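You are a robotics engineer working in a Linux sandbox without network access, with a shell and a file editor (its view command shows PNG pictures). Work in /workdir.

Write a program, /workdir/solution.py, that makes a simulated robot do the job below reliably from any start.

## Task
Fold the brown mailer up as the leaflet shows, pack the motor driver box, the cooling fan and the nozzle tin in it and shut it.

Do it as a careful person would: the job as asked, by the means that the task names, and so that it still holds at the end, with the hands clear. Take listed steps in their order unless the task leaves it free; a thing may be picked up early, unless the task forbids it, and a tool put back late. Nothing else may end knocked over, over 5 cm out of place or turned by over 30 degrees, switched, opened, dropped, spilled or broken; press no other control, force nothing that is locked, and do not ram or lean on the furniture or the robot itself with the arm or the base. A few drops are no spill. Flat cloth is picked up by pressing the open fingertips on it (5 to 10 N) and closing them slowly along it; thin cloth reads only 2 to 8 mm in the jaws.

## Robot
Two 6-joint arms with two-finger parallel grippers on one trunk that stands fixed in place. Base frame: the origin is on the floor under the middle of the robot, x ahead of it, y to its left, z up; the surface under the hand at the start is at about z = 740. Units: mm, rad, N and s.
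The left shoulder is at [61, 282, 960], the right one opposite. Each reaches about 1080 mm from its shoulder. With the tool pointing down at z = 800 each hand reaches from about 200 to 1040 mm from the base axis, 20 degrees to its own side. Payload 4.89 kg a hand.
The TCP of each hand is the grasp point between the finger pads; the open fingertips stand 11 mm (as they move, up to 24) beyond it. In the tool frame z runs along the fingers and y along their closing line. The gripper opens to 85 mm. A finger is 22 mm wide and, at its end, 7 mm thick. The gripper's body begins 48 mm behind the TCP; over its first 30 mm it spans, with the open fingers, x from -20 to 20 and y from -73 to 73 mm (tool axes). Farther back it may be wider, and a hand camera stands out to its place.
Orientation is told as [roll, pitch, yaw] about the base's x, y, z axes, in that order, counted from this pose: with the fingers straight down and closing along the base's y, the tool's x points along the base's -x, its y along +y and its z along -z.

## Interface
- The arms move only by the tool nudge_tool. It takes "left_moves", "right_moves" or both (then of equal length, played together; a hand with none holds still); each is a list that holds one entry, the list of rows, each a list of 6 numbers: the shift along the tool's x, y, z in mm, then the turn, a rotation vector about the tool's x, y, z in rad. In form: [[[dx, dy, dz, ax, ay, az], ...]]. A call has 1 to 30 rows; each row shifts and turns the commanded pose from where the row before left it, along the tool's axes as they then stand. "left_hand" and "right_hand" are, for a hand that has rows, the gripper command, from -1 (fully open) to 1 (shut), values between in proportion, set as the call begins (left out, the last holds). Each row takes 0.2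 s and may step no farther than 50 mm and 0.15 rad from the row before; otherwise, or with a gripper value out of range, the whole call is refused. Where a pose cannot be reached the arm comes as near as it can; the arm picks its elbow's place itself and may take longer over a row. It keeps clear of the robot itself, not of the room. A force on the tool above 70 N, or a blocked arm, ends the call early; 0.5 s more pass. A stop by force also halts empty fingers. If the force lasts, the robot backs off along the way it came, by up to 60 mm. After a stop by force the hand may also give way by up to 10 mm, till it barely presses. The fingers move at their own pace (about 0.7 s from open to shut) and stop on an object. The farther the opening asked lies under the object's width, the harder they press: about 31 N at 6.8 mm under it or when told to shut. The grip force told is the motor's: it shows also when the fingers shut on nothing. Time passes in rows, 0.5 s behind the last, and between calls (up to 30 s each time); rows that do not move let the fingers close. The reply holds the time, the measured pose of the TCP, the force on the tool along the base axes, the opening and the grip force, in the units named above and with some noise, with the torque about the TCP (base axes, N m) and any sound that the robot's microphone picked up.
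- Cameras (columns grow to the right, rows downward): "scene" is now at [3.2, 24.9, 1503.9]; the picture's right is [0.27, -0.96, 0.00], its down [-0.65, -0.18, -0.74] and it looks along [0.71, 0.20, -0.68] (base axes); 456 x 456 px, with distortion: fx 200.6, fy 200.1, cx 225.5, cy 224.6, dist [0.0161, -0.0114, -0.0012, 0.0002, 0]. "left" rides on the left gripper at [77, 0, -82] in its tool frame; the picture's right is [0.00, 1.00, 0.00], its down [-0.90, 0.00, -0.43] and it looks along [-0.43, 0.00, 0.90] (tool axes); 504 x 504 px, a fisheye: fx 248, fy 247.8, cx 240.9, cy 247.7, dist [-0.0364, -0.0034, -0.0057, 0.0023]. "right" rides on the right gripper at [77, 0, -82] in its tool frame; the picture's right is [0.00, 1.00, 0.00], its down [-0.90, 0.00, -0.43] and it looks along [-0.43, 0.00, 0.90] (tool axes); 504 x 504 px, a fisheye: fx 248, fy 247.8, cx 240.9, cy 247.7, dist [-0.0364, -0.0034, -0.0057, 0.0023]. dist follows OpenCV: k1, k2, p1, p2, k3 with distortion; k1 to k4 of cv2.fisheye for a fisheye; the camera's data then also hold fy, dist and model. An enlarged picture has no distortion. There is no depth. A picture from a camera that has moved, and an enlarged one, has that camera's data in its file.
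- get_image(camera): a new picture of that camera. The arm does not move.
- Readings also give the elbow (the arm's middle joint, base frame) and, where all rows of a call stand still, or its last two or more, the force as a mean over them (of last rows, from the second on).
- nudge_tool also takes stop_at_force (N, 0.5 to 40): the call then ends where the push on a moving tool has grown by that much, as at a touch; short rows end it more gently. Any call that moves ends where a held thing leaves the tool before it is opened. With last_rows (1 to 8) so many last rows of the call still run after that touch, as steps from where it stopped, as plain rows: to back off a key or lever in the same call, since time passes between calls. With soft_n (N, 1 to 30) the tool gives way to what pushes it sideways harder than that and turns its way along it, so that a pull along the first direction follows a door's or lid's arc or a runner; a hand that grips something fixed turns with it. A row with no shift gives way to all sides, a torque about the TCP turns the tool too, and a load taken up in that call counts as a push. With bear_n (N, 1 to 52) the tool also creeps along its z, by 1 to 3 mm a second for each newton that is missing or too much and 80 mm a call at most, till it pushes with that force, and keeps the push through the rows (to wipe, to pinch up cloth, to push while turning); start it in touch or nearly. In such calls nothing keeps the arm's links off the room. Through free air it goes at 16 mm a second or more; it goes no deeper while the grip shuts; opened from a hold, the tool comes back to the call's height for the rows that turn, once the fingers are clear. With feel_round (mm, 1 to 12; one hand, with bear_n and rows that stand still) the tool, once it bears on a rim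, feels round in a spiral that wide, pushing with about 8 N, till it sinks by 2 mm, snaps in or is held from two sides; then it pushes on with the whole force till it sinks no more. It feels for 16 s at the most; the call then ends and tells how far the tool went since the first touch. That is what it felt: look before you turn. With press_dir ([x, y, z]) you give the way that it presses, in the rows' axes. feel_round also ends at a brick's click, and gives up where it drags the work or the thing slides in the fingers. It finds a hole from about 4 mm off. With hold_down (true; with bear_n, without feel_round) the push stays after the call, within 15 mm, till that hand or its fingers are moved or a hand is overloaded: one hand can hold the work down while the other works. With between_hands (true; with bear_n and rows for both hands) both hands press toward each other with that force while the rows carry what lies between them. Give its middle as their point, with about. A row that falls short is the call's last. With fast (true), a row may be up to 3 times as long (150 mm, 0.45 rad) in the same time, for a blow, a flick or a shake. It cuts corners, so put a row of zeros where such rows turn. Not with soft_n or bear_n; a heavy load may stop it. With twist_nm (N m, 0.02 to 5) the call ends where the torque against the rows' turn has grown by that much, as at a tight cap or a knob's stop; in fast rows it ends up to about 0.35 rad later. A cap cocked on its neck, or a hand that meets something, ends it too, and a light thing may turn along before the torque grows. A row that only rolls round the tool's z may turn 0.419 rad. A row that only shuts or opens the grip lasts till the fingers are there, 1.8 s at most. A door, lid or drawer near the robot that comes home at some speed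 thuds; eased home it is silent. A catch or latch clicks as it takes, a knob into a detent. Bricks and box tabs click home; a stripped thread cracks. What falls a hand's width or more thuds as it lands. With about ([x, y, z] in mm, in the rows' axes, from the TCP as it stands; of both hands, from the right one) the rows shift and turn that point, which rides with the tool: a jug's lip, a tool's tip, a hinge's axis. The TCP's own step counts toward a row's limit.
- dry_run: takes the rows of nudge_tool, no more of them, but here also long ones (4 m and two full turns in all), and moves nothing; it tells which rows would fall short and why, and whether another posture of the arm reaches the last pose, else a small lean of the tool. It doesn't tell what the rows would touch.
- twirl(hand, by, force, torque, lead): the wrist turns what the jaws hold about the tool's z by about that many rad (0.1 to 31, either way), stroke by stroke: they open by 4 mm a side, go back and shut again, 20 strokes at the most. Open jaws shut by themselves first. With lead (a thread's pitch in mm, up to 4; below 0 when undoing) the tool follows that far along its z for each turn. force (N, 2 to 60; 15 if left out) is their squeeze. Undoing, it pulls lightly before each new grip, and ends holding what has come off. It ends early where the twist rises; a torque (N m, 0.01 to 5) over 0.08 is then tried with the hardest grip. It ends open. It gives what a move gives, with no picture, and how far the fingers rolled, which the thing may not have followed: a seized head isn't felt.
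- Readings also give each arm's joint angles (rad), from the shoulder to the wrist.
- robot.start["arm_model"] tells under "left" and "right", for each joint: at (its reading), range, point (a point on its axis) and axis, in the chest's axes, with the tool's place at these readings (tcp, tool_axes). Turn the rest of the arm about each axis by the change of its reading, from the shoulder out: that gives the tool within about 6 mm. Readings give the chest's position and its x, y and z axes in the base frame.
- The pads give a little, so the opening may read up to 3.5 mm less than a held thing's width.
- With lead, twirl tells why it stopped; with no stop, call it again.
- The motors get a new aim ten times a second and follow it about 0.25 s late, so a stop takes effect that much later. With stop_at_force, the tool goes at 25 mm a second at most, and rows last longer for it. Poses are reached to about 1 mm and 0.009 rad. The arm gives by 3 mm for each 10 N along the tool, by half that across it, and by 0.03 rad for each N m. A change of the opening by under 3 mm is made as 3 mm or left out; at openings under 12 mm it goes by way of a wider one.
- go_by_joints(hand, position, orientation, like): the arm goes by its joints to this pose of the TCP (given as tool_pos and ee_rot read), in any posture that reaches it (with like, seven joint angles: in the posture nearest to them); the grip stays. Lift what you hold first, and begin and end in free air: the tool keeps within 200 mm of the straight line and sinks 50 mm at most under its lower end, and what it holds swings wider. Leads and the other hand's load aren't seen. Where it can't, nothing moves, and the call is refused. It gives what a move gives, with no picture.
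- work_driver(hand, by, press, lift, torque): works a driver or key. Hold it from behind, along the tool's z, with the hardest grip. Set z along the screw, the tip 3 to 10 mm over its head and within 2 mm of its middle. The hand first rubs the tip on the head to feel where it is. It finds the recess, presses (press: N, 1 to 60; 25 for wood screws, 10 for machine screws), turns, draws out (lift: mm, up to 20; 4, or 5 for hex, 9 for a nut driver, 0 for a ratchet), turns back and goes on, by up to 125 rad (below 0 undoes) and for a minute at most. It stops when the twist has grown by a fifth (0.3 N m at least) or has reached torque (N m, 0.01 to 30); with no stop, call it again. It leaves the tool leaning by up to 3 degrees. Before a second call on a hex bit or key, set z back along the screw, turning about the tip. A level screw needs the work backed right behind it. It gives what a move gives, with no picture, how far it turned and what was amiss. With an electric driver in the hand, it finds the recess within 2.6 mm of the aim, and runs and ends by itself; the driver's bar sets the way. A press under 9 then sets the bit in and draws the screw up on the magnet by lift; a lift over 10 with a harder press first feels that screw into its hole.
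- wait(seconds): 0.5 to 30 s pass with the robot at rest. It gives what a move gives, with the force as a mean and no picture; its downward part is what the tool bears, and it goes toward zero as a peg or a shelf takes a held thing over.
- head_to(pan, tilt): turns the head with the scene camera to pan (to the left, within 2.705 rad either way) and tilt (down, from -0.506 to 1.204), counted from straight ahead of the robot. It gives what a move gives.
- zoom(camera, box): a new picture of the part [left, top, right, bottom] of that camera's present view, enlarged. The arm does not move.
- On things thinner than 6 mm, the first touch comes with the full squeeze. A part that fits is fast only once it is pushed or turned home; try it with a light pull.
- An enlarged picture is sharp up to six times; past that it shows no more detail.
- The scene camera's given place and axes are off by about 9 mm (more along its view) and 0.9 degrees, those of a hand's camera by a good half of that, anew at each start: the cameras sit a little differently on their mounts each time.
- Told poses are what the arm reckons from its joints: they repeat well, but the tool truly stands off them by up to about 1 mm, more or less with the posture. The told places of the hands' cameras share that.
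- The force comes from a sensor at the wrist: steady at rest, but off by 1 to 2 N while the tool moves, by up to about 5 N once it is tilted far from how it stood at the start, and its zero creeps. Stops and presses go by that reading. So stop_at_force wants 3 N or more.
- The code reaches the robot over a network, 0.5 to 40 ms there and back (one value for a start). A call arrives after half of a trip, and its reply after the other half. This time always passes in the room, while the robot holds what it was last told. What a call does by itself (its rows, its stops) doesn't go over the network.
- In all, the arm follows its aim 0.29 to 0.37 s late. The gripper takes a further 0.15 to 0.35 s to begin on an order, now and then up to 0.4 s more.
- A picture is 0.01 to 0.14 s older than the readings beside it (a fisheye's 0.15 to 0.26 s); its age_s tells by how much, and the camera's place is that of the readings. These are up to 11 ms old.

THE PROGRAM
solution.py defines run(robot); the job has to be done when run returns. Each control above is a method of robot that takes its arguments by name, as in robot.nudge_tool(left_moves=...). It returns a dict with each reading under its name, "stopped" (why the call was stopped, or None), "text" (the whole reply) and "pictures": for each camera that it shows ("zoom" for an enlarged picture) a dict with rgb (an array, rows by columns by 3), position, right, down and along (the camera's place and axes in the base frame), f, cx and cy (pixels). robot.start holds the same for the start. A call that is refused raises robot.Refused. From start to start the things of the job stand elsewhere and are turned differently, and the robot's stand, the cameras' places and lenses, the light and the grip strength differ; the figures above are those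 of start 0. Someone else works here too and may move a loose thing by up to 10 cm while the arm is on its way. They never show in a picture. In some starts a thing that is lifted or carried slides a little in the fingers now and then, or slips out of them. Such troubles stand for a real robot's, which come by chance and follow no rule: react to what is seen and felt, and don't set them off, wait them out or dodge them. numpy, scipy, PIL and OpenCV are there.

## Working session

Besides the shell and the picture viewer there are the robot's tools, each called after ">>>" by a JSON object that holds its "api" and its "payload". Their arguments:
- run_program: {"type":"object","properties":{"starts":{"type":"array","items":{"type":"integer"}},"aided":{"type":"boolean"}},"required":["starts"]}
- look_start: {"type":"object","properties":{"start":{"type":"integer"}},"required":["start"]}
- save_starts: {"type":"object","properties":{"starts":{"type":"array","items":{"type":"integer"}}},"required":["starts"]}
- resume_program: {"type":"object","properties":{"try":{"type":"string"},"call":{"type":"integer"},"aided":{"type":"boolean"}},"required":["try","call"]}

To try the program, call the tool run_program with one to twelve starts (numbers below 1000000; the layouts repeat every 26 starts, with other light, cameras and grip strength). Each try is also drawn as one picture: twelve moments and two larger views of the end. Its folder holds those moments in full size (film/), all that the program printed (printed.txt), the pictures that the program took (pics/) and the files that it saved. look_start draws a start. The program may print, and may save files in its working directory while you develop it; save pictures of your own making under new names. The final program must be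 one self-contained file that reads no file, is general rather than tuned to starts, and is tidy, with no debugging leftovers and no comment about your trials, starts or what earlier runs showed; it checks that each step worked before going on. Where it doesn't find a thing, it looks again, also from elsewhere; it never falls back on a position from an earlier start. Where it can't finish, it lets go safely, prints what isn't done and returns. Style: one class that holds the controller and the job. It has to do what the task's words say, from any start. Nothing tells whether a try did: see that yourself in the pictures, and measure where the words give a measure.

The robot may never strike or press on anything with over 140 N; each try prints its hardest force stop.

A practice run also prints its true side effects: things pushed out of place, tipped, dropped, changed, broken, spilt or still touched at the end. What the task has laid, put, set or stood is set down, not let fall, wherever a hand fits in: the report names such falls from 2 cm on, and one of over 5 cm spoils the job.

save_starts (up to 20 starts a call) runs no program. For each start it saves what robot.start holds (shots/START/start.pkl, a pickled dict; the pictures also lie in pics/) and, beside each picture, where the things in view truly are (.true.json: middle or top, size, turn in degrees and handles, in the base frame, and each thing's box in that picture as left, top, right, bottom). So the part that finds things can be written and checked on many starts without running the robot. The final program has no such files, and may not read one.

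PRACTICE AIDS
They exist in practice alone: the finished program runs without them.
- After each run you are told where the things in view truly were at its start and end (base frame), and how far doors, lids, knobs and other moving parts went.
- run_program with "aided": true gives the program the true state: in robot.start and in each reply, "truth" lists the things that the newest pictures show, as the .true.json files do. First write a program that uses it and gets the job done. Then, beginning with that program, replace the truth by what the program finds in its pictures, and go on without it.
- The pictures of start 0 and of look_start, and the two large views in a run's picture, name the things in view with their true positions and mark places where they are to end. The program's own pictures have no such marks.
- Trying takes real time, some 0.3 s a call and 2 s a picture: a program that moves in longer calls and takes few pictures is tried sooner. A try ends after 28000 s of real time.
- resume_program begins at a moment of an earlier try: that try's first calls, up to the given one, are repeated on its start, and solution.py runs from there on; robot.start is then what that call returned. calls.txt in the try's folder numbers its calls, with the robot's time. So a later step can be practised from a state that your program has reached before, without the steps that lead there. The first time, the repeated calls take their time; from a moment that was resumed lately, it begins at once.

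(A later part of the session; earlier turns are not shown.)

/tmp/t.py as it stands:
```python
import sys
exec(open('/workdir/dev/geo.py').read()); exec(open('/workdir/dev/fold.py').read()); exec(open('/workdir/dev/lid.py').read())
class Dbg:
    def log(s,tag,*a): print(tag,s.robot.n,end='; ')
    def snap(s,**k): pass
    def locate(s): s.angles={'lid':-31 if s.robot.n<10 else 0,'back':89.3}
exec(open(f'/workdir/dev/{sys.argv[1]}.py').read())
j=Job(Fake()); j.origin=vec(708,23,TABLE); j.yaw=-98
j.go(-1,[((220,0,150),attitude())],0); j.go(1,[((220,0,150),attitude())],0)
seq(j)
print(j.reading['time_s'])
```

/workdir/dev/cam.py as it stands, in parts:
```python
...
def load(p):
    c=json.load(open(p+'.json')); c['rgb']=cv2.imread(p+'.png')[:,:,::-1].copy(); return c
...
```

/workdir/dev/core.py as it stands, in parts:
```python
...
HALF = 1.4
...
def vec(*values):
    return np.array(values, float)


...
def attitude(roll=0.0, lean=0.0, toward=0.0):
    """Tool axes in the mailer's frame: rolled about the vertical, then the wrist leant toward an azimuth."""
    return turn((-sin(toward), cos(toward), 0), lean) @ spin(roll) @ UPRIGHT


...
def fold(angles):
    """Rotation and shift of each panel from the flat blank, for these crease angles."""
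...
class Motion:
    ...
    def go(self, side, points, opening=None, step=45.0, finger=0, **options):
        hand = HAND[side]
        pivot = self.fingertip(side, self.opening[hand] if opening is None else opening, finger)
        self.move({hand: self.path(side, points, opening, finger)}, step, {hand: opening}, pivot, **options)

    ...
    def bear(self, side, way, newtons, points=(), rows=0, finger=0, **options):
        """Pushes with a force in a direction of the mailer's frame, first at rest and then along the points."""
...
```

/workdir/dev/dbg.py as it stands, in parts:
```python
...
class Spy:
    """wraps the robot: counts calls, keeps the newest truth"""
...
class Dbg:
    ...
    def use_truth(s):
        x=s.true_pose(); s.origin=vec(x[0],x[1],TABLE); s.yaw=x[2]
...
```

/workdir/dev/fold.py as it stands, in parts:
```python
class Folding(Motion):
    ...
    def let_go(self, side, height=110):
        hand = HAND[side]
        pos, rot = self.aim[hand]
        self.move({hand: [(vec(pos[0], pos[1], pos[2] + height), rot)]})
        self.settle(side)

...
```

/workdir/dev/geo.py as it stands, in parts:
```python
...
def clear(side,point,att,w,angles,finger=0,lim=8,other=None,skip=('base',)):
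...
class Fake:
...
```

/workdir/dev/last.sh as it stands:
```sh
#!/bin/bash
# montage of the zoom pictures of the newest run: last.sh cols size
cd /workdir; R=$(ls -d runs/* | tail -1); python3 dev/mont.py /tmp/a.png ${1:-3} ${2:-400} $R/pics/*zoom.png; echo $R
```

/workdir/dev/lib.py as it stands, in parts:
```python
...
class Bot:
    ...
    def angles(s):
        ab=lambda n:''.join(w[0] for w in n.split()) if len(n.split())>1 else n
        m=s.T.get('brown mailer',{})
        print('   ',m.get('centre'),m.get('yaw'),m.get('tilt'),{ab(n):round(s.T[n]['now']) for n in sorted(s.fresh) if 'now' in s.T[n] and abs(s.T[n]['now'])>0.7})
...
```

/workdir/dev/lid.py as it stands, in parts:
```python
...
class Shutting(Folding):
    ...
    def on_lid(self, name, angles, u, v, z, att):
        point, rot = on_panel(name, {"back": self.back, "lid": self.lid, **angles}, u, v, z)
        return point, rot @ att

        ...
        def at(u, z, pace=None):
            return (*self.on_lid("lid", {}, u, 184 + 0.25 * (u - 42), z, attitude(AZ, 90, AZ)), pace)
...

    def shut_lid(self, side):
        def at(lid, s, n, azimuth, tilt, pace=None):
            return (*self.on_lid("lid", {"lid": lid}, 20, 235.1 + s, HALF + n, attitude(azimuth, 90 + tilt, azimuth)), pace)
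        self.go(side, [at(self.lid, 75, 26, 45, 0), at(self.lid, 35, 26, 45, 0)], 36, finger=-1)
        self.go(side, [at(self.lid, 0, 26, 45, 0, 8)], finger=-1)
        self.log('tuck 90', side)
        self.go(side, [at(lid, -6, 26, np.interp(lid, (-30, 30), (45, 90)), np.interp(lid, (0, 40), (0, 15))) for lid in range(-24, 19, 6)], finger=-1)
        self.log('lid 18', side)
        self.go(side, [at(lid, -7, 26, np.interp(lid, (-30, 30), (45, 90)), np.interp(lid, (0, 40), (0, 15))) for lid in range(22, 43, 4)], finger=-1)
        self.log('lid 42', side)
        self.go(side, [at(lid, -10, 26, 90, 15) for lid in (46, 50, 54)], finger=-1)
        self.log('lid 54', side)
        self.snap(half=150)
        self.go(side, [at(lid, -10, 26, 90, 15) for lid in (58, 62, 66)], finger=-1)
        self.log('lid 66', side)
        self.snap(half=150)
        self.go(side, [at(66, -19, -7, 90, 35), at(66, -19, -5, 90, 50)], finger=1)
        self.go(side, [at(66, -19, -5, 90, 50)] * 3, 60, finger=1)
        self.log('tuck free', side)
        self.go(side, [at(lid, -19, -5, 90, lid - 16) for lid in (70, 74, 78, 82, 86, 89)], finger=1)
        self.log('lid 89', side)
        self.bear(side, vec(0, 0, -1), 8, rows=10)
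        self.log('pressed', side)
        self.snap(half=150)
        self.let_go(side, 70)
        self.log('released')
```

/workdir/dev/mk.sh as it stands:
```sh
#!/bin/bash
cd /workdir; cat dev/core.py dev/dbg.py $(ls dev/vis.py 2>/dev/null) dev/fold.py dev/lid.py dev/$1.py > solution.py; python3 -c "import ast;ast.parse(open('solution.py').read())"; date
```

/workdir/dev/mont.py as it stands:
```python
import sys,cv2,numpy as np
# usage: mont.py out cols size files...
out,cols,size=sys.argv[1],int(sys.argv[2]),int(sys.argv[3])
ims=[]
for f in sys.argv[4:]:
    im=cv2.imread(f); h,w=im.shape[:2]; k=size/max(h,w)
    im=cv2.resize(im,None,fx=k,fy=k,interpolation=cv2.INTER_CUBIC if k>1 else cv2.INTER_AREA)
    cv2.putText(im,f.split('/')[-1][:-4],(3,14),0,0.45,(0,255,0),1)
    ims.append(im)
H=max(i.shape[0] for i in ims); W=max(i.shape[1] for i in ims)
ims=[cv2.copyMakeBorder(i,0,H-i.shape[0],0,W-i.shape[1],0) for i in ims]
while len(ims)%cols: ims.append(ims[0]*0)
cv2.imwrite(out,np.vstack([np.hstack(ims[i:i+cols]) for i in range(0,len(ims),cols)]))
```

>>> {"api": "resume_program", "payload": {"try": "034_start4", "call": 106, "aided": true}}

```text
start 4: the program ran to its end; ended at 336 s after 48 calls; force stops 0; side effects: mailer right side is still touched; picture: runs/038_start4/film.png
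truly, at the start (base frame, mm): brown mailer middle [706.0, 23.0, 741.0], turned -100.0 degrees; motor driver box middle [717.0, 391.0, 748.0], turned 156.0 degrees; brown mailer inside top [710.0, 23.0, 743.0], turned -100.0 degrees; cooling fan middle [757.0, -275.0, 748.0], turned 152.0 degrees; nozzle tin middle [921.0, -249.0, 748.0], turned 77.0 degrees; brown mailer left front ear middle [637.0, 147.0, 741.0], turned to -0.0 degrees (shut 90.0, open 0.0); brown mailer right inner wall middle [671.0, -172.0, 741.0], turned to 0.0 degrees (shut 90.0, open 0.0); brown mailer front wall middle [617.0, 39.0, 741.0], turned to 0.0 degrees (shut 90.0, open 0.0); brown mailer right wall top middle [677.0, -135.0, 741.0], turned to 0.0 degrees (shut 90.0, open 0.0); brown mailer left outer wall middle [728.0, 144.0, 741.0], turned to -0.0 degrees (shut 90.0, open 0.0); brown mailer left wall top middle [734.0, 182.0, 741.0], turned to 0.0 degrees (shut 90.0, open 0.0); brown mailer left inner wall middle [741.0, 218.0, 741.0], turned to 0.0 degrees (shut 90.0, open 0.0); brown mailer right outer wall middle [684.0, -98.0, 741.0], turned to -0.0 degrees (shut 90.0, open 0.0); brown mailer right front ear middle [598.0, -69.0, 741.0], turned to -0.0 degrees (shut 90.0, open 0.0); brown mailer right back ear middle [774.0, -101.0, 741.0], turned to 0.0 degrees (shut 90.0, open 0.0); brown mailer left back ear middle [814.0, 116.0, 741.0], turned to 0.0 degrees (shut 90.0, open 0.0)
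truly, at the end (base frame, mm): brown mailer middle [707.0, 23.0, 742.0], turned -98.0 degrees; motor driver box middle [717.0, 389.0, 748.0], turned 156.0 degrees; brown mailer inside top [711.0, 23.0, 744.0], turned -98.0 degrees; cooling fan middle [757.0, -275.0, 748.0], turned 152.0 degrees; nozzle tin middle [925.0, -246.0, 748.0], turned 75.0 degrees; brown mailer right wall top middle [695.0, -61.0, 810.0], turned to 92.3 degrees (shut 90.0, open 0.0); brown mailer right outer wall middle [694.0, -64.0, 776.0], turned to 89.8 degrees (shut 90.0, open 0.0); brown mailer right inner wall middle [695.0, -57.0, 776.0], turned to 87.1 degrees (shut 90.0, open 0.0); brown mailer right front ear middle [664.0, -56.0, 775.0], turned to 89.5 degrees (shut 90.0, open 0.0); brown mailer right back ear middle [726.0, -66.0, 775.0], turned to 89.5 degrees (shut 90.0, open 0.0); brown mailer right lid wing middle [732.0, -57.0, 867.0], turned to 93.8 degrees (shut 90.0, open 0.0); brown mailer left lid wing middle [754.0, 92.0, 868.0], turned to 94.2 degrees (shut 90.0, open 0.0); brown mailer front wall middle [651.0, 31.0, 776.0], turned to 89.6 degrees (shut 90.0, open 0.0); brown mailer back wall middle [764.0, 15.0, 777.0], turned to 89.3 degrees (shut 90.0, open 0.0); brown mailer lid middle [768.0, 13.0, 866.0], turned to -3.5 degrees (shut 90.0, open 0.0); brown mailer left wall top middle [720.0, 107.0, 812.0], turned to 92.9 degrees (shut 90.0, open 0.0)
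truly, parts that move: brown mailer left front ear turns from 90 (shut) to 0 (open) degrees: -0 at the start, -0 to 90 on the way, 89.5 at the end; brown mailer right inner wall turns from 90 (shut) to 0 (open) degrees: 0 at the start, 0 to 87.1 on the way, 87.1 at the end; brown mailer front wall turns from 90 (shut) to 0 (open) degrees: 0 at the start, 0 to 89.6 on the way, 89.6 at the end; brown mailer right wall top turns from 90 (shut) to 0 (open) degrees: 0 at the start, 0 to 93.2 on the way, 92.3 at the end; brown mailer left outer wall turns from 90 (shut) to 0 (open) degrees: -0 at the start, -0 to 90.3 on the way, 89.6 at the end; brown mailer left wall top turns from 90 (shut) to 0 (open) degrees: 0 at the start, 0 to 93.2 on the way, 92.9 at the end; brown mailer left inner wall turns from 90 (shut) to 0 (open) degrees: 0 at the start, 0 to 86.5 on the way, 86.5 at the end; brown mailer right outer wall turns from 90 (shut) to 0 (open) degrees: -0 at the start, -0 to 90.3 on the way, 89.8 at the end
pressing #4 t244 tip[84.7 -9.7 74. ] F[ 1.9 -4.5 31. ] w0/35 off[-0.   0.1 -0. ] tilt1 back=89 front=89 li=86 lo=90 lt=93 lid=-31 rbe=90 ri=86 ro=90 rt=93 rw=21
held #5 t246 tip[84.9 -9.8 74.1] F[ 1.4  5.8 30.1] w0/35 off[-0.   0.3 -0. ] tilt1 
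tuck pinched #9 t254 tip[ 41.1 129.3 184.9] F[ 1.9 -0.4  1.4] w3/38 off[0.  0.6 0.1] tilt1 
tuck bent #10 t258 tip[ 43.3  88.5 170. ] F[ 4.3 -1.   4.4] w3/38 off[0.1 0.3 0. ] lid=-29 tuck=110
lid bent #11 t260 tip[ 42.8 -35.4 160.9] F[ 3.9 -1.2  3.8] w3/37 off[ 0.1  0.  -0. ] back=91 lid=36 rfe=90 rw=14 tuck=46
tuck rest #14 t264 off[-0.1  0.5  0. ] rw=16 tuck=55
wing pinched #20 t275 tip[107.7  48.5 129. ] F[ 1.1 -0.1  0.3] w3/38 off[ 0.  -0.1 -0. ] lfe=90
wing bent #21 t278 tip[ 65.1  25.3 131.8] F[-1.7 -2.9 -5.3] w3/37 off[ 1.4 -2.6 -1.7] tilt1 rw=110
wing free #24 t284 off[ 1.2 -1.6 -1. ] tilt1 back=89 rw=55
wing 90 #25 t287 tip[ 81.6  49.4 138.4] F[ 3.9 -1.2  1.6] w36/1 off[ 1.2 -1.6 -1. ] tilt2 rw=86
wing 140 #26 t289 tip[ 45.2  49.1 128.9] F[ 4.  -1.   0.6] w36/0 off[ 1.2 -1.6 -1. ] tilt2 lid=-4 rw=140
wing flat #27 t291 tip[ 44.5  56.5 128. ] F[ 0.9 -2.9  0.3] w8/43 off[ 1.5 -1.3 -0.7] tilt1 rw=172
wing rest #28 t295 off[ 1.5 -1.  -0.6] tilt1 lid=-4 rw=94
pressing #35 t305 tip[ 85.5 -10.   74.5] F[ 3.  -2.3 28.5] w0/32 off[0. 0. 0.] 
held #36 t306 tip[ 85.4 -10.   74.3] F[ 3.3 -2.9 32.5] w0/32 off[0. 0. 0.] 
wing pinched #39 t313 tip[108.3  61.9 129.3] F[1.7 1.1 0.2] w3/38 off[-0.1  0.3  0.1] 
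wing bent #40 t319 tip[ 66.3  31.8 134.6] F[ 4.6 -1.6 -2.8] w3/38 off[-2.1 -1.1  1.4] tilt1 lw=111
wing free #43 t324 off[-2.  -0.7  1. ] lw=55
wing 90 #44 t328 tip[ 80.7  55.1 139.1] F[3.9 4.8 0.4] w36/0 off[-2.2 -0.5  0.9] tilt1 lw=95
wing 140 #45 t330 tip[ 44.4  54.8 129.7] F[ 3.2  4.4 -0.4] w36/0 off[-2.2 -0.5  0.9] tilt1 lw=146 lid=-6
wing flat #46 t332 tip[ 44.   62.2 128.9] F[ 1.   1.9 -0.6] w8/42 off[-2.  -0.6  1. ] lw=172
wing rest #47 t336 off[-2.2 -0.7  0.8] lw=94 lid=-4
```

```bash
cd /workdir && tail -3 runs/038_start4/calls.txt && python3 - <<'EOF'
s=open('dev/lid.py').read()
old=s[s.index("        def at(lid, s, n, azimuth"):s.index("        self.go(side, [at(lid, -10, 26, 90, 15) for lid in (46")]
new='''        def at(lid, s, n, azimuth, tilt, pace=None):
            return (*self.on_lid("lid", {"lid": lid}, 20, 235.1 + s, HALF + n, attitude(azimuth, 90 + tilt, azimuth)), pace)
        self.go(side, [at(self.lid, 70, 26, 90, 0), at(self.lid, 35, 26, 90, 0)], 36, finger=-1)
        self.go(side, [at(self.lid, 0, 26, 90, 0, 8)], finger=-1)
        self.log('tuck 90', side)
        self.go(side, [at(lid, -6, 26, 90, np.interp(lid, (0, 40), (0, 15))) for lid in range(0, 19, 6)], finger=-1)
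        self.log('lid 18', side)
        self.go(side, [at(lid, -7, 26, 90, np.interp(lid, (0, 40), (0, 15))) for lid in range(22, 43, 4)], finger=-1)
        self.log('lid 42', side)
'''
s=s.replace(old,new)
open('dev/lid.py','w').write(s)
EOF
cat > dev/e12.py <<'EOF'
class Job(Shutting,Dbg):
    def relid(s):
        s.locate(); s.lid=s.angles.get('lid',s.lid)
def seq(j):
        j.relid(); j.go(-1,[((190,40,260),attitude(30,50,20)),((80,40,300),attitude(70,10,0))])
        j.shut_lid(-1); j.let_go(1,60); j.go(1,[((220,0,150),attitude())]); j.go(-1,[((220,0,150),attitude())]); j.log('clear'); j.reading=j.robot.wait(seconds=10); j.log('later'); j.snap(half=130)
def run(robot):
    j=Job(Spy(robot)); j.robot.get_image(camera='scene'); j.use_truth(); j.opening={'left':36,'right':0}
    try:
        p,r=j.aim['right']; j.aim['right']=(p-vec(0,0,9),r)
        seq(j)
    except Setback as e:
        print('SETBACK',str(e)[:200]); j.log('end'); j.snap()
EOF
sed -i 's/-31 if s.robot.n<10 else 0/-31 if s.robot.n<10 and sys.argv[1]=="e11" else 0/' /tmp/t.py; python3 /tmp/t.py e12; dev/mk.sh e12
```

```text
152 331.9 s nudge_tool
153 335.6 s nudge_tool
154 335.7 s zoom
tuck 90 5; lid 18 6; lid 42 7; lid 54 8; lid 66 9; tuck free 11; lid 89 12; pressed 13; released 14; clear 17; later 17; 25.899999999999995
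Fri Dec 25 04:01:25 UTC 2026
```

>>> {"api": "resume_program", "payload": {"try": "038_start4", "call": 153, "aided": true}}

```text
start 4: the program ran to its end; ended at 377 s after 22 calls; force stops 0; side effects: none; picture: runs/039_start4/film.png
truly, at the start (base frame, mm): brown mailer middle [706.0, 23.0, 741.0], turned -100.0 degrees; motor driver box middle [717.0, 391.0, 748.0], turned 156.0 degrees; brown mailer inside top [710.0, 23.0, 743.0], turned -100.0 degrees; cooling fan middle [757.0, -275.0, 748.0], turned 152.0 degrees; nozzle tin middle [921.0, -249.0, 748.0], turned 77.0 degrees; brown mailer left front ear middle [637.0, 147.0, 741.0], turned to -0.0 degrees (shut 90.0, open 0.0); brown mailer right inner wall middle [671.0, -172.0, 741.0], turned to 0.0 degrees (shut 90.0, open 0.0); brown mailer front wall middle [617.0, 39.0, 741.0], turned to 0.0 degrees (shut 90.0, open 0.0); brown mailer right wall top middle [677.0, -135.0, 741.0], turned to 0.0 degrees (shut 90.0, open 0.0); brown mailer left outer wall middle [728.0, 144.0, 741.0], turned to -0.0 degrees (shut 90.0, open 0.0); brown mailer left wall top middle [734.0, 182.0, 741.0], turned to 0.0 degrees (shut 90.0, open 0.0); brown mailer left inner wall middle [741.0, 218.0, 741.0], turned to 0.0 degrees (shut 90.0, open 0.0); brown mailer right outer wall middle [684.0, -98.0, 741.0], turned to -0.0 degrees (shut 90.0, open 0.0); brown mailer right front ear middle [598.0, -69.0, 741.0], turned to -0.0 degrees (shut 90.0, open 0.0); brown mailer right back ear middle [774.0, -101.0, 741.0], turned to 0.0 degrees (shut 90.0, open 0.0); brown mailer left back ear middle [814.0, 116.0, 741.0], turned to 0.0 degrees (shut 90.0, open 0.0)
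truly, at the end (base frame, mm): brown mailer middle [708.0, 24.0, 741.0], turned -98.0 degrees; motor driver box middle [717.0, 389.0, 748.0], turned 156.0 degrees; brown mailer inside top [711.0, 23.0, 743.0], turned -98.0 degrees; cooling fan middle [757.0, -275.0, 748.0], turned 152.0 degrees; nozzle tin middle [925.0, -246.0, 748.0], turned 75.0 degrees; brown mailer left wall top middle [720.0, 108.0, 810.0], turned to 92.6 degrees (shut 90.0, open 0.0); brown mailer left lid wing middle [715.0, 99.0, 824.0], turned to 94.0 degrees (shut 90.0, open 0.0); brown mailer right wall top middle [695.0, -61.0, 810.0], turned to 92.0 degrees (shut 90.0, open 0.0); brown mailer right lid wing middle [693.0, -50.0, 824.0], turned to 93.7 degrees (shut 90.0, open 0.0); brown mailer left outer wall middle [720.0, 111.0, 776.0], turned to 89.6 degrees (shut 90.0, open 0.0); brown mailer right outer wall middle [695.0, -64.0, 776.0], turned to 89.6 degrees (shut 90.0, open 0.0); brown mailer left inner wall middle [719.0, 104.0, 776.0], turned to 86.8 degrees (shut 90.0, open 0.0); brown mailer left front ear middle [689.0, 112.0, 774.0], turned to 89.5 degrees (shut 90.0, open 0.0); brown mailer right inner wall middle [696.0, -57.0, 776.0], turned to 87.4 degrees (shut 90.0, open 0.0); brown mailer right front ear middle [664.0, -56.0, 774.0], turned to 89.5 degrees (shut 90.0, open 0.0); brown mailer right back ear middle [726.0, -65.0, 774.0], turned to 89.5 degrees (shut 90.0, open 0.0)
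truly, parts that move: brown mailer left front ear turns from 90 (shut) to 0 (open) degrees: -0 at the start, -0 to 89.5 on the way, 89.5 at the end; brown mailer right inner wall turns from 90 (shut) to 0 (open) degrees: 0 at the start, 0 to 87.4 on the way, 87.4 at the end; brown mailer front wall turns from 90 (shut) to 0 (open) degrees: 0 at the start, 0 to 90.4 on the way, 90.4 at the end; brown mailer right wall top turns from 90 (shut) to 0 (open) degrees: 0 at the start, 0 to 93.2 on the way, 92 at the end; brown mailer left outer wall turns from 90 (shut) to 0 (open) degrees: -0 at the start, -0 to 90.3 on the way, 89.6 at the end; brown mailer left wall top turns from 90 (shut) to 0 (open) degrees: 0 at the start, 0 to 93.2 on the way, 92.6 at the end; brown mailer left inner wall turns from 90 (shut) to 0 (open) degrees: 0 at the start, 0 to 86.8 on the way, 86.8 at the end; brown mailer right outer wall turns from 90 (shut) to 0 (open) degrees: -0 at the start, -0 to 90.3 on the way, 89.6 at the end
tuck 90 #4 t344 tip[ 21.1  57.9 181. ] F[1.1 1.3 2.8] w36/0 off[-0.2 -0.   0. ] back=90 front=90 lw=94 lid=9 rbe=90 rfe=90 ri=87 ro=90 rt=92 rw=94 tuck=55
lid 18 #5 t345 tip[ 21.9  20.6 165.1] F[ 1.6  2.  -0.5] w36/0 off[-0.5 -0.2  0.2] lt=93 lid=32
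lid 42 #6 t347 tip[ 21.1 -12.7 138.3] F[ 1.6  1.6 -0.1] w36/0 off[-0.5 -0.2  0.2] lid=57
lid 54 #7 t348 tip[ 21.4 -23.1 120.1] F[3.5 0.2 0.1] w36/0 off[-0.5 -0.2  0.2] lid=70
lid 66 #10 t350 tip[ 21.7 -31.6 102.1] F[ 4.4 -1.9 -0.4] w36/0 off[-0.5 -0.2  0.2] lid=82
tuck free #13 t353 tip[ 20.7 -50.2 104.1] F[ 2.3  0.4 -0.3] w60/1 off[-0.5  0.3  0.1] lid=64 tuck=57
lid 89 #14 t355 tip[ 20.7 -60.7  70.3] F[2.  0.7 1. ] w60/1 off[-0.5  0.3  0.1] lid=84 tuck=55
pressed #15 t358 tip[ 20.6 -60.7  65.6] F[ 2.5 -1.1  7.1] w60/2 off[-0.5  0.3  0.1] lid=86 tuck=43
released #17 t359 off[-0.5  0.3  0.1] lid=54 tuck=47
clear #20 t366 off[-0.4  0.5  0.1] li=87 lo=90 lid=51
later #21 t377 off[-0.4  0.5  0.1]
```

```bash
cd /workdir && dev/last.sh 2 500
```

```text
runs/039_start4
```

View /tmp/a.png

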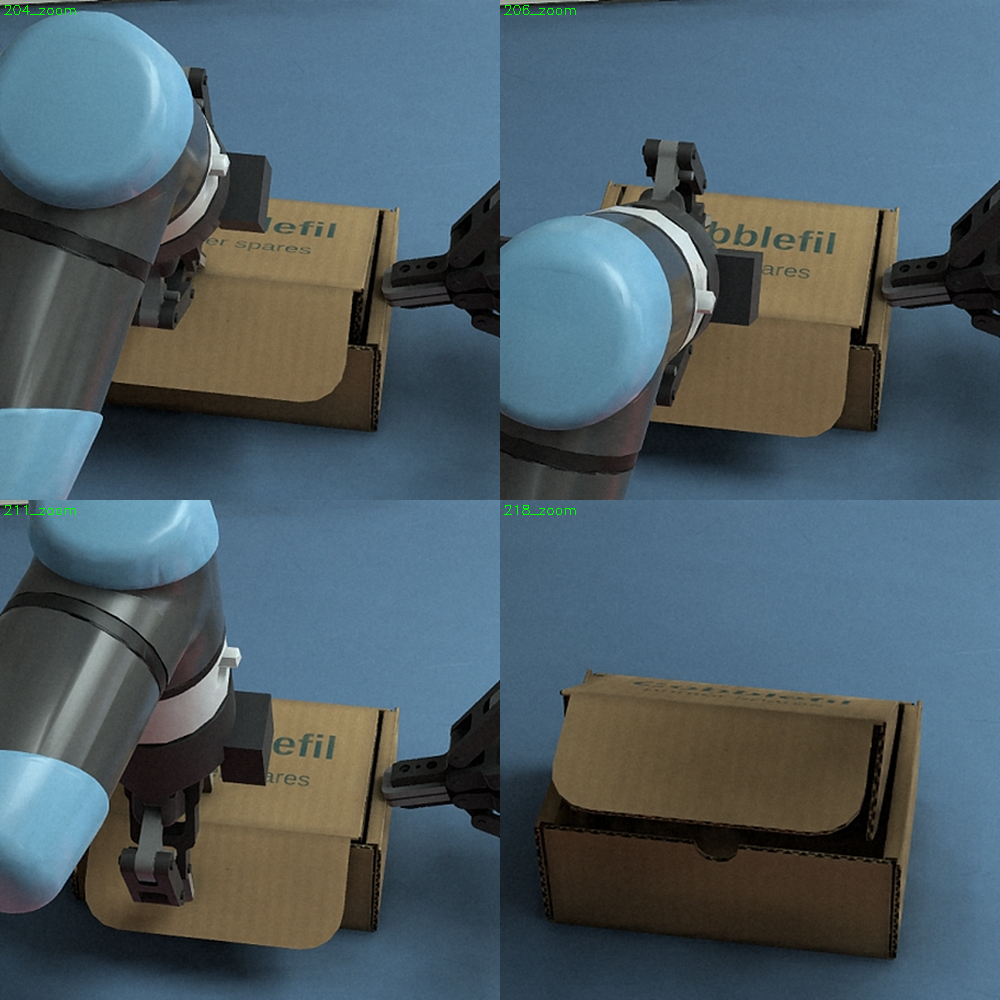

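```bash
cd /workdir && python3 - <<'EOF'
s=open('dev/lid.py').read()
s=s[:s.index("    def shut_lid")]+'''    def shut_lid(self, side):
        def on_top(lid, back, lean):
            return self.on_lid("lid", {"lid": lid}, 0, 235.1 - back, 0, np.eye(3))[0], attitude(90, lean, -90)

        def astride(lid, tuck, reach):
            front = self.on_lid("tuck", {"lid": lid, "tuck": tuck}, 0, 235.1 + reach, 0, np.eye(3))[0]
            corner, rot = self.on_lid("lid", {"lid": lid}, 0, 235.1, 0, np.eye(3))
            _, along, below = (front - corner) @ rot
            back = math.sqrt(56 ** 2 - below ** 2) - along
            _, ahead, up = front - on_top(lid, back, 0)[0]
            return on_top(lid, back, math.degrees(math.atan2(-up, -ahead)))
        point, att = on_top(self.lid - 12, 15, 0)
        self.go(side, [(point + (0, 0, 85), att), (point, att, 20)], 85, finger=1)
        self.go(side, [on_top(lid, 15, -0.47 * max(lid, 0)) for lid in np.linspace(self.lid - 12, 38, 14)], finger=1)
        self.log('lid 38', side)
        self.go(side, [(*on_top(38, 15, -18), 5)] * 2, 56, finger=1)
        self.log('closed', side)
        self.go(side, [on_top(47, 15, -9)] + [astride(47, tuck, 47) for tuck in range(55, 91, 5)], finger=1, step=6)
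        self.log('tuck 90', side)
        self.go(side, [astride(47, tuck, 47) for tuck in (95, 100, 105, 109, 113)], finger=1, step=6)
        self.log('tuck 113', side)
        self.snap(half=150)
        self.go(side, [astride(lid, 113, 47 - (lid - 47) * 0.3) for lid in (50, 53, 56, 59, 62)], finger=1)
        self.log('lid 62', side)
        self.snap(half=150)
        self.go(side, [on_top(lid, 48, lean) for lid, lean in ((65, 19), (68, 15), (72, 10), (77, 5), (82, 0), (86, -3), (90, -4))], finger=1, step=4)
        self.log('lid 90', side)
        self.snap(half=150)
        self.let_go(side, 40)
        self.log('released')
        self.go(side, [((0, -40, 105), attitude(90)), ((0, -40, 80), attitude(90), 15)], 0)
        self.bear(side, vec(0, 0, -1), 8, rows=10)
        self.log('pressed', side)
        self.let_go(side, 70)
        self.log('released')
'''
open('dev/lid.py','w').write(s)
EOF
python3 /tmp/t.py e12; dev/mk.sh e12; cat > /tmp/t3.py <<'EOF'
exec(open('/workdir/dev/geo.py').read()); exec(open('/workdir/dev/fold.py').read()); exec(open('/workdir/dev/lid.py').read())
self=Shutting(Fake())
def on_top(lid, back, lean):
    return self.on_lid("lid", {"lid": lid}, 0, 235.1 - back, 0, np.eye(3))[0], attitude(90, lean, -90)
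def astride(lid, tuck, reach):
    front = self.on_lid("tuck", {"lid": lid, "tuck": tuck}, 0, 235.1 + reach, 0, np.eye(3))[0]
    corner, rot = self.on_lid("lid", {"lid": lid}, 0, 235.1, 0, np.eye(3))
    _, along, below = (front - corner) @ rot
    back = math.sqrt(56 ** 2 - below ** 2) - along
    _, ahead, up = front - on_top(lid, back, 0)[0]
    print('  back',round(back,1),'lean',round(math.degrees(math.atan2(-up, -ahead)),1),front)
    return on_top(lid, back, math.degrees(math.atan2(-up, -ahead)))
A=dict(front=89,back=89.3)
for h in ('left','right'): A.update({h+'_outer':89.6,h+'_top':93,h+'_inner':86,h+'_wing':94})
for lid,ln,w in ((-4,0,85),(15,-7,85),(30,-14,85),(38,-18,85),(38,-18,56),(47,-9,56)): print(lid,clear(-1,*on_top(lid,15,ln),w,dict(A,lid=lid,tuck=55),finger=1,lim=15))
for lid,t,r in ((47,55,47),(47,90,47),(47,113,47),(56,113,44),(62,113,42.5)): print(lid,t,clear(-1,*astride(lid,t,r),56,dict(A,lid=lid,tuck=t),finger=1,lim=15))
for lid,ln,t in ((65,19,105),(68,15,104),(72,10,102),(77,5,100),(82,0,96),(90,-4,90)): print(lid,t,clear(-1,*on_top(lid,48,ln),56,dict(A,lid=lid,tuck=t),finger=1,lim=15))
EOF
python3 /tmp/t3.py
```

```text
lid 38 5; closed 6; tuck 90 7; tuck 113 8; lid 62 9; lid 90 10; released 11; pressed 13; released 14; clear 17; later 17; 31.299999999999997
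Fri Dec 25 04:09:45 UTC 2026
-4 lid:pad0,backing5 tuck:pad0,backing6
15 lid:pad0,backing9 tuck:pad6,backing13
30 lid:pad0,backing10 tuck:pad11
38 lid:pad0,backing9 tuck:pad13
38 lid:pad0,backing9 tuck:pad7
47 lid:pad0,backing9 tuck:pad7
  back 12.0 lean 0.6 [  0.  -68.1 138.3]
47 55 lid:pad0,backing10 tuck:pad0,backing8
  back 26.8 lean 16.1 [  0.  -55.2 113.2]
47 90 lid:pad0,backing9 tuck:pad0,backing9
  back 50.1 lean 10.1 [  0.  -39.7 102.7]
47 113 lid:pad0,backing9 tuck:pad0,backing9
  back 52.4 lean 14.6 [  0.  -42.9  90.1]
56 113 lid:pad0,backing9 tuck:pad0,backing9
  back 53.4 lean 18.5 [  0.  -44.2  81. ]
62 113 front:pad11,backing14 lid:pad0,backing10 tuck:pad0,backing9
65 105 front:pad9,backing14 lid:pad0,backing10 tuck:pad1,backing10
68 104 front:pad10 lid:pad0,backing10 tuck:pad3,backing12
72 102 front:pad11 lid:pad0,backing9 tuck:pad5,backing13
77 100 front:pad12 lid:pad0,backing9 tuck:pad6,backing14
82 96 front:pad12 lid:pad0,backing8 tuck:pad7,backing13
90 90 front:pad7 lid:pad0,backing6 tuck:pad8
```

>>> {"api": "resume_program", "payload": {"try": "038_start4", "call": 153, "aided": true}}

```text
start 4: the program ran to its end; ended at 382 s after 22 calls; force stops 0; side effects: none; picture: runs/040_start4/film.png
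truly, at the start (base frame, mm): brown mailer middle [706.0, 23.0, 741.0], turned -100.0 degrees; motor driver box middle [717.0, 391.0, 748.0], turned 156.0 degrees; brown mailer inside top [710.0, 23.0, 743.0], turned -100.0 degrees; cooling fan middle [757.0, -275.0, 748.0], turned 152.0 degrees; nozzle tin middle [921.0, -249.0, 748.0], turned 77.0 degrees; brown mailer left front ear middle [637.0, 147.0, 741.0], turned to -0.0 degrees (shut 90.0, open 0.0); brown mailer right inner wall middle [671.0, -172.0, 741.0], turned to 0.0 degrees (shut 90.0, open 0.0); brown mailer front wall middle [617.0, 39.0, 741.0], turned to 0.0 degrees (shut 90.0, open 0.0); brown mailer right wall top middle [677.0, -135.0, 741.0], turned to 0.0 degrees (shut 90.0, open 0.0); brown mailer left outer wall middle [728.0, 144.0, 741.0], turned to -0.0 degrees (shut 90.0, open 0.0); brown mailer left wall top middle [734.0, 182.0, 741.0], turned to 0.0 degrees (shut 90.0, open 0.0); brown mailer left inner wall middle [741.0, 218.0, 741.0], turned to 0.0 degrees (shut 90.0, open 0.0); brown mailer right outer wall middle [684.0, -98.0, 741.0], turned to -0.0 degrees (shut 90.0, open 0.0); brown mailer right front ear middle [598.0, -69.0, 741.0], turned to -0.0 degrees (shut 90.0, open 0.0); brown mailer right back ear middle [774.0, -101.0, 741.0], turned to 0.0 degrees (shut 90.0, open 0.0); brown mailer left back ear middle [814.0, 116.0, 741.0], turned to 0.0 degrees (shut 90.0, open 0.0)
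truly, at the end (base frame, mm): brown mailer middle [707.0, 25.0, 741.0], turned -98.0 degrees; motor driver box middle [717.0, 389.0, 748.0], turned 156.0 degrees; cooling fan middle [757.0, -275.0, 748.0], turned 152.0 degrees; nozzle tin middle [925.0, -246.0, 748.0], turned 75.0 degrees; brown mailer left wall top middle [720.0, 109.0, 810.0], turned to 92.8 degrees (shut 90.0, open 0.0); brown mailer right wall top middle [695.0, -60.0, 810.0], turned to 92.1 degrees (shut 90.0, open 0.0); brown mailer left outer wall middle [720.0, 112.0, 776.0], turned to 89.6 degrees (shut 90.0, open 0.0); brown mailer right outer wall middle [694.0, -63.0, 776.0], turned to 89.6 degrees (shut 90.0, open 0.0); brown mailer left lid wing middle [720.0, 99.0, 783.0], turned to 94.0 degrees (shut 90.0, open 0.0); brown mailer left inner wall middle [719.0, 105.0, 776.0], turned to 86.6 degrees (shut 90.0, open 0.0); brown mailer left front ear middle [688.0, 114.0, 775.0], turned to 89.5 degrees (shut 90.0, open 0.0); brown mailer left back ear middle [750.0, 104.0, 774.0], turned to 89.5 degrees (shut 90.0, open 0.0); brown mailer right lid wing middle [698.0, -50.0, 783.0], turned to 93.7 degrees (shut 90.0, open 0.0); brown mailer right inner wall middle [695.0, -56.0, 776.0], turned to 87.3 degrees (shut 90.0, open 0.0); brown mailer right front ear middle [663.0, -55.0, 775.0], turned to 89.5 degrees (shut 90.0, open 0.0); brown mailer lid middle [708.0, 25.0, 808.0], turned to 91.5 degrees (shut 90.0, open 0.0)
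truly, parts that move: brown mailer left front ear turns from 90 (shut) to 0 (open) degrees: -0 at the start, -0 to 89.5 on the way, 89.5 at the end; brown mailer right inner wall turns from 90 (shut) to 0 (open) degrees: 0 at the start, 0 to 87.3 on the way, 87.3 at the end; brown mailer front wall turns from 90 (shut) to 0 (open) degrees: 0 at the start, 0 to 89.6 on the way, 89.4 at the end; brown mailer right wall top turns from 90 (shut) to 0 (open) degrees: 0 at the start, 0 to 92.3 on the way, 92.1 at the end; brown mailer left outer wall turns from 90 (shut) to 0 (open) degrees: -0 at the start, -0 to 89.6 on the way, 89.6 at the end; brown mailer left wall top turns from 90 (shut) to 0 (open) degrees: 0 at the start, 0 to 92.9 on the way, 92.8 at the end; brown mailer left inner wall turns from 90 (shut) to 0 (open) degrees: 0 at the start, 0 to 86.6 on the way, 86.6 at the end; brown mailer right outer wall turns from 90 (shut) to 0 (open) degrees: -0 at the start, -0 to 89.8 on the way, 89.6 at the end
lid 38 #4 t346 tip[  0.7 -38.  158.7] F[0.1 3.7 0.6] w85/0 off[-0.2 -0.2 -0.2] back=91 front=90 li=86 lt=93 lw=94 lid=34 rfe=90 ri=87 ro=90 rt=92 rw=94 tuck=54
closed #5 t348 tip[  1.  -24.4 154.6] F[0.8 2.4 1. ] w56/0 off[-0.5 -0.3 -0. ] 
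tuck 90 #6 t351 tip[  0.9 -28.  120.3] F[ 1.9 -0.8  0.8] w56/1 off[-0.5 -0.3 -0. ] lid=44 tuck=93
tuck 113 #7 t352 tip[  1.  -11.7 107. ] F[ 1.4 -1.6  1. ] w57/2 off[-0.2 -0.2 -0.2] tuck=115
lid 62 #10 t355 tip[  0.9 -17.1  91.1] F[ 1.8 -0.4  2.1] w57/2 off[-0.2 -0.2 -0.2] lid=55
lid 90 #12 t358 tip[  1.  -31.   74.8] F[1.  0.7 2.7] w56/0 off[-0.5 -0.3 -0. ] lfe=90 lid=87 tuck=92
released #14 t359 off[-0.4 -0.3 -0.1] tilt1 
pressed #16 t364 tip[  0.5 -39.2  67.2] F[ 1.9 -0.1  7. ] w0/32 off[-0.4 -0.3 -0.1] lid=92 tuck=88
released #17 t365 off[-0.5 -0.3 -0. ] tilt1 
clear #20 t371 off[-1.3 -0.3 -0.2] lbe=90 lo=90
later #21 t382 off[-1.3 -0.3 -0.2]
```

```bash
cd /workdir && dev/last.sh 2 500
```

```text
runs/040_start4
```

View /tmp/a.png

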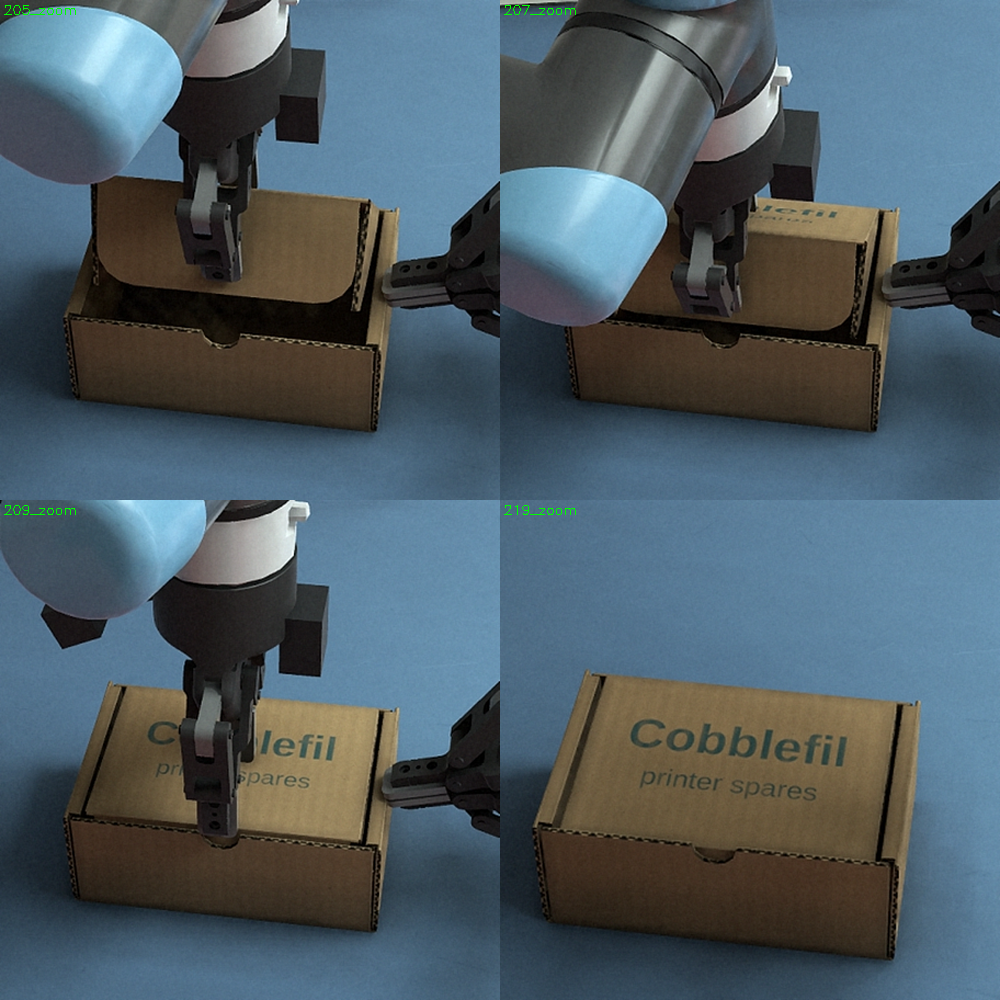

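```bash
cd /workdir
python3 - <<'EOF'
import json,pickle,numpy as np
d=json.load(open('/workdir/shots/4/pics/000_scene.true.json'))
print(type(d), (d if isinstance(d,list) else d.keys()) and json.dumps(d)[:1500])
s=pickle.load(open('/workdir/shots/4/start.pkl','rb')); print(s.keys()); print({k:(v if k!='rgb' else v.shape) for k,v in s['pictures']['scene'].items()}); print({k:(v if k!='rgb' else v.shape) for k,v in s['pictures']['left'].items()})
EOF
python3 dev/mont.py /tmp/a.png 6 300 $(for i in $(seq 0 25); do echo shots/$i/pics/000_scene.png; done)
```

```text
<class 'dict'> {"time_s": 0.0, "things": [{"name": "brown mailer", "centre": [706.0, 23.0, 741.0], "size": [176.0, 113.0, 3.0], "yaw": -100.0, "tilt": 0, "foot_top_z": [740.0, 743.0], "box": [200, 249, 239, 271]}, {"name": "motor driver box", "centre": [717.0, 391.0, 748.0], "size": [82.0, 50.0, 17.0], "yaw": 156.0, "tilt": 0, "foot_top_z": [740.0, 757.0], "box": [136, 249, 157, 265]}, {"name": "brown mailer inside", "top": [710.0, 23.0, 743.0], "size": [132.0, 86.0], "yaw": -100.0}, {"name": "cooling fan", "centre": [757.0, -275.0, 748.0], "size": [50.0, 50.0, 16.0], "yaw": 152.0, "tilt": 0, "foot_top_z": [740.0, 756.0], "box": [272, 245, 285, 256]}, {"name": "nozzle tin", "centre": [921.0, -249.0, 748.0], "size": [45.0, 45.0, 16.0], "yaw": 77.0, "tilt": 0, "foot_top_z": [740.0, 756.0], "box": [264, 227, 272, 233]}, {"name": "brown mailer left front ear", "centre": [637.0, 147.0, 741.0], "handles": [[644.0, 166.0, 741.0]], "moves": "turns", "axis": [0.98, -0.18, 0.0], "pivot": [631.0, 123.0, 741.0], "now": -0.0, "shut_open": [90.0, 0.0], "box": [187, 265, 200, 277]}, {"name": "brown mailer right inner wall", "centre": [671.0, -172.0, 741.0], "handles": [[666.0, -198.0, 741.0]], "moves": "turns", "axis": [-0.98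, 0.18, 0.0], "pivot": [677.0, -138.0, 741.0], "now": 0.0, "shut_open": [90.0, 0.0], "box": [253, 255, 268, 273]}, {"name": "brown mailer front wall", "centre": [617.0, 39.0, 741.0], "moves": "turns", "axis": [0.18, 0.98, 0.0], "pivot": [650.0, 33.0, 741.0], "now": 0.0, "shut_open": [
dict_keys(['stopped', 'text', 'time_s', 'left_tool_pos', 'left_ee_rot', 'left_wrist_force', 'left_ft_torque', 'left_gripper_width', 'left_gripper_force', 'left_joint angles', 'left_elbow', 'right_tool_pos', 'right_ee_rot', 'right_wrist_force', 'right_ft_torque', 'right_gripper_width', 'right_gripper_force', 'right_joint angles', 'right_elbow', 'chest position', 'chest axes', 'head pan, tilt', 'pictures', 'arm_model'])
{'position': array([1.0300e+01, 6.0000e-01, 1.5111e+03]), 'right': array([ 0.006, -1.   ,  0.   ]), 'down': array([-0.6178, -0.0037, -0.7863]), 'along': array([ 0.7863,  0.0047, -0.6178]), 'f': 203.6, 'cx': 225.5, 'cy': 224.6, 'fy': 203.0, 'dist': array([ 0.0161, -0.0114, -0.0012,  0.0002,  0.    ]), 'model': 'radial', 'age_s': 0.037, 'rgb': (456, 456, 3)}
{'position': array([ 454.2,  179.7, 1132.4]), 'right': array([ 5.0e-04,  1.0e+00, -1.4e-03]), 'down': array([9.029e-01, 2.000e-04, 4.299e-01]), 'along': array([ 0.4299, -0.0015, -0.9029]), 'f': 248.0, 'cx': 240.9, 'cy': 247.7, 'fy': 247.8, 'dist': array([-0.0364, -0.0034, -0.0057,  0.0023]), 'model': 'fisheye', 'age_s': 0.19, 'rgb': (504, 504, 3)}
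```

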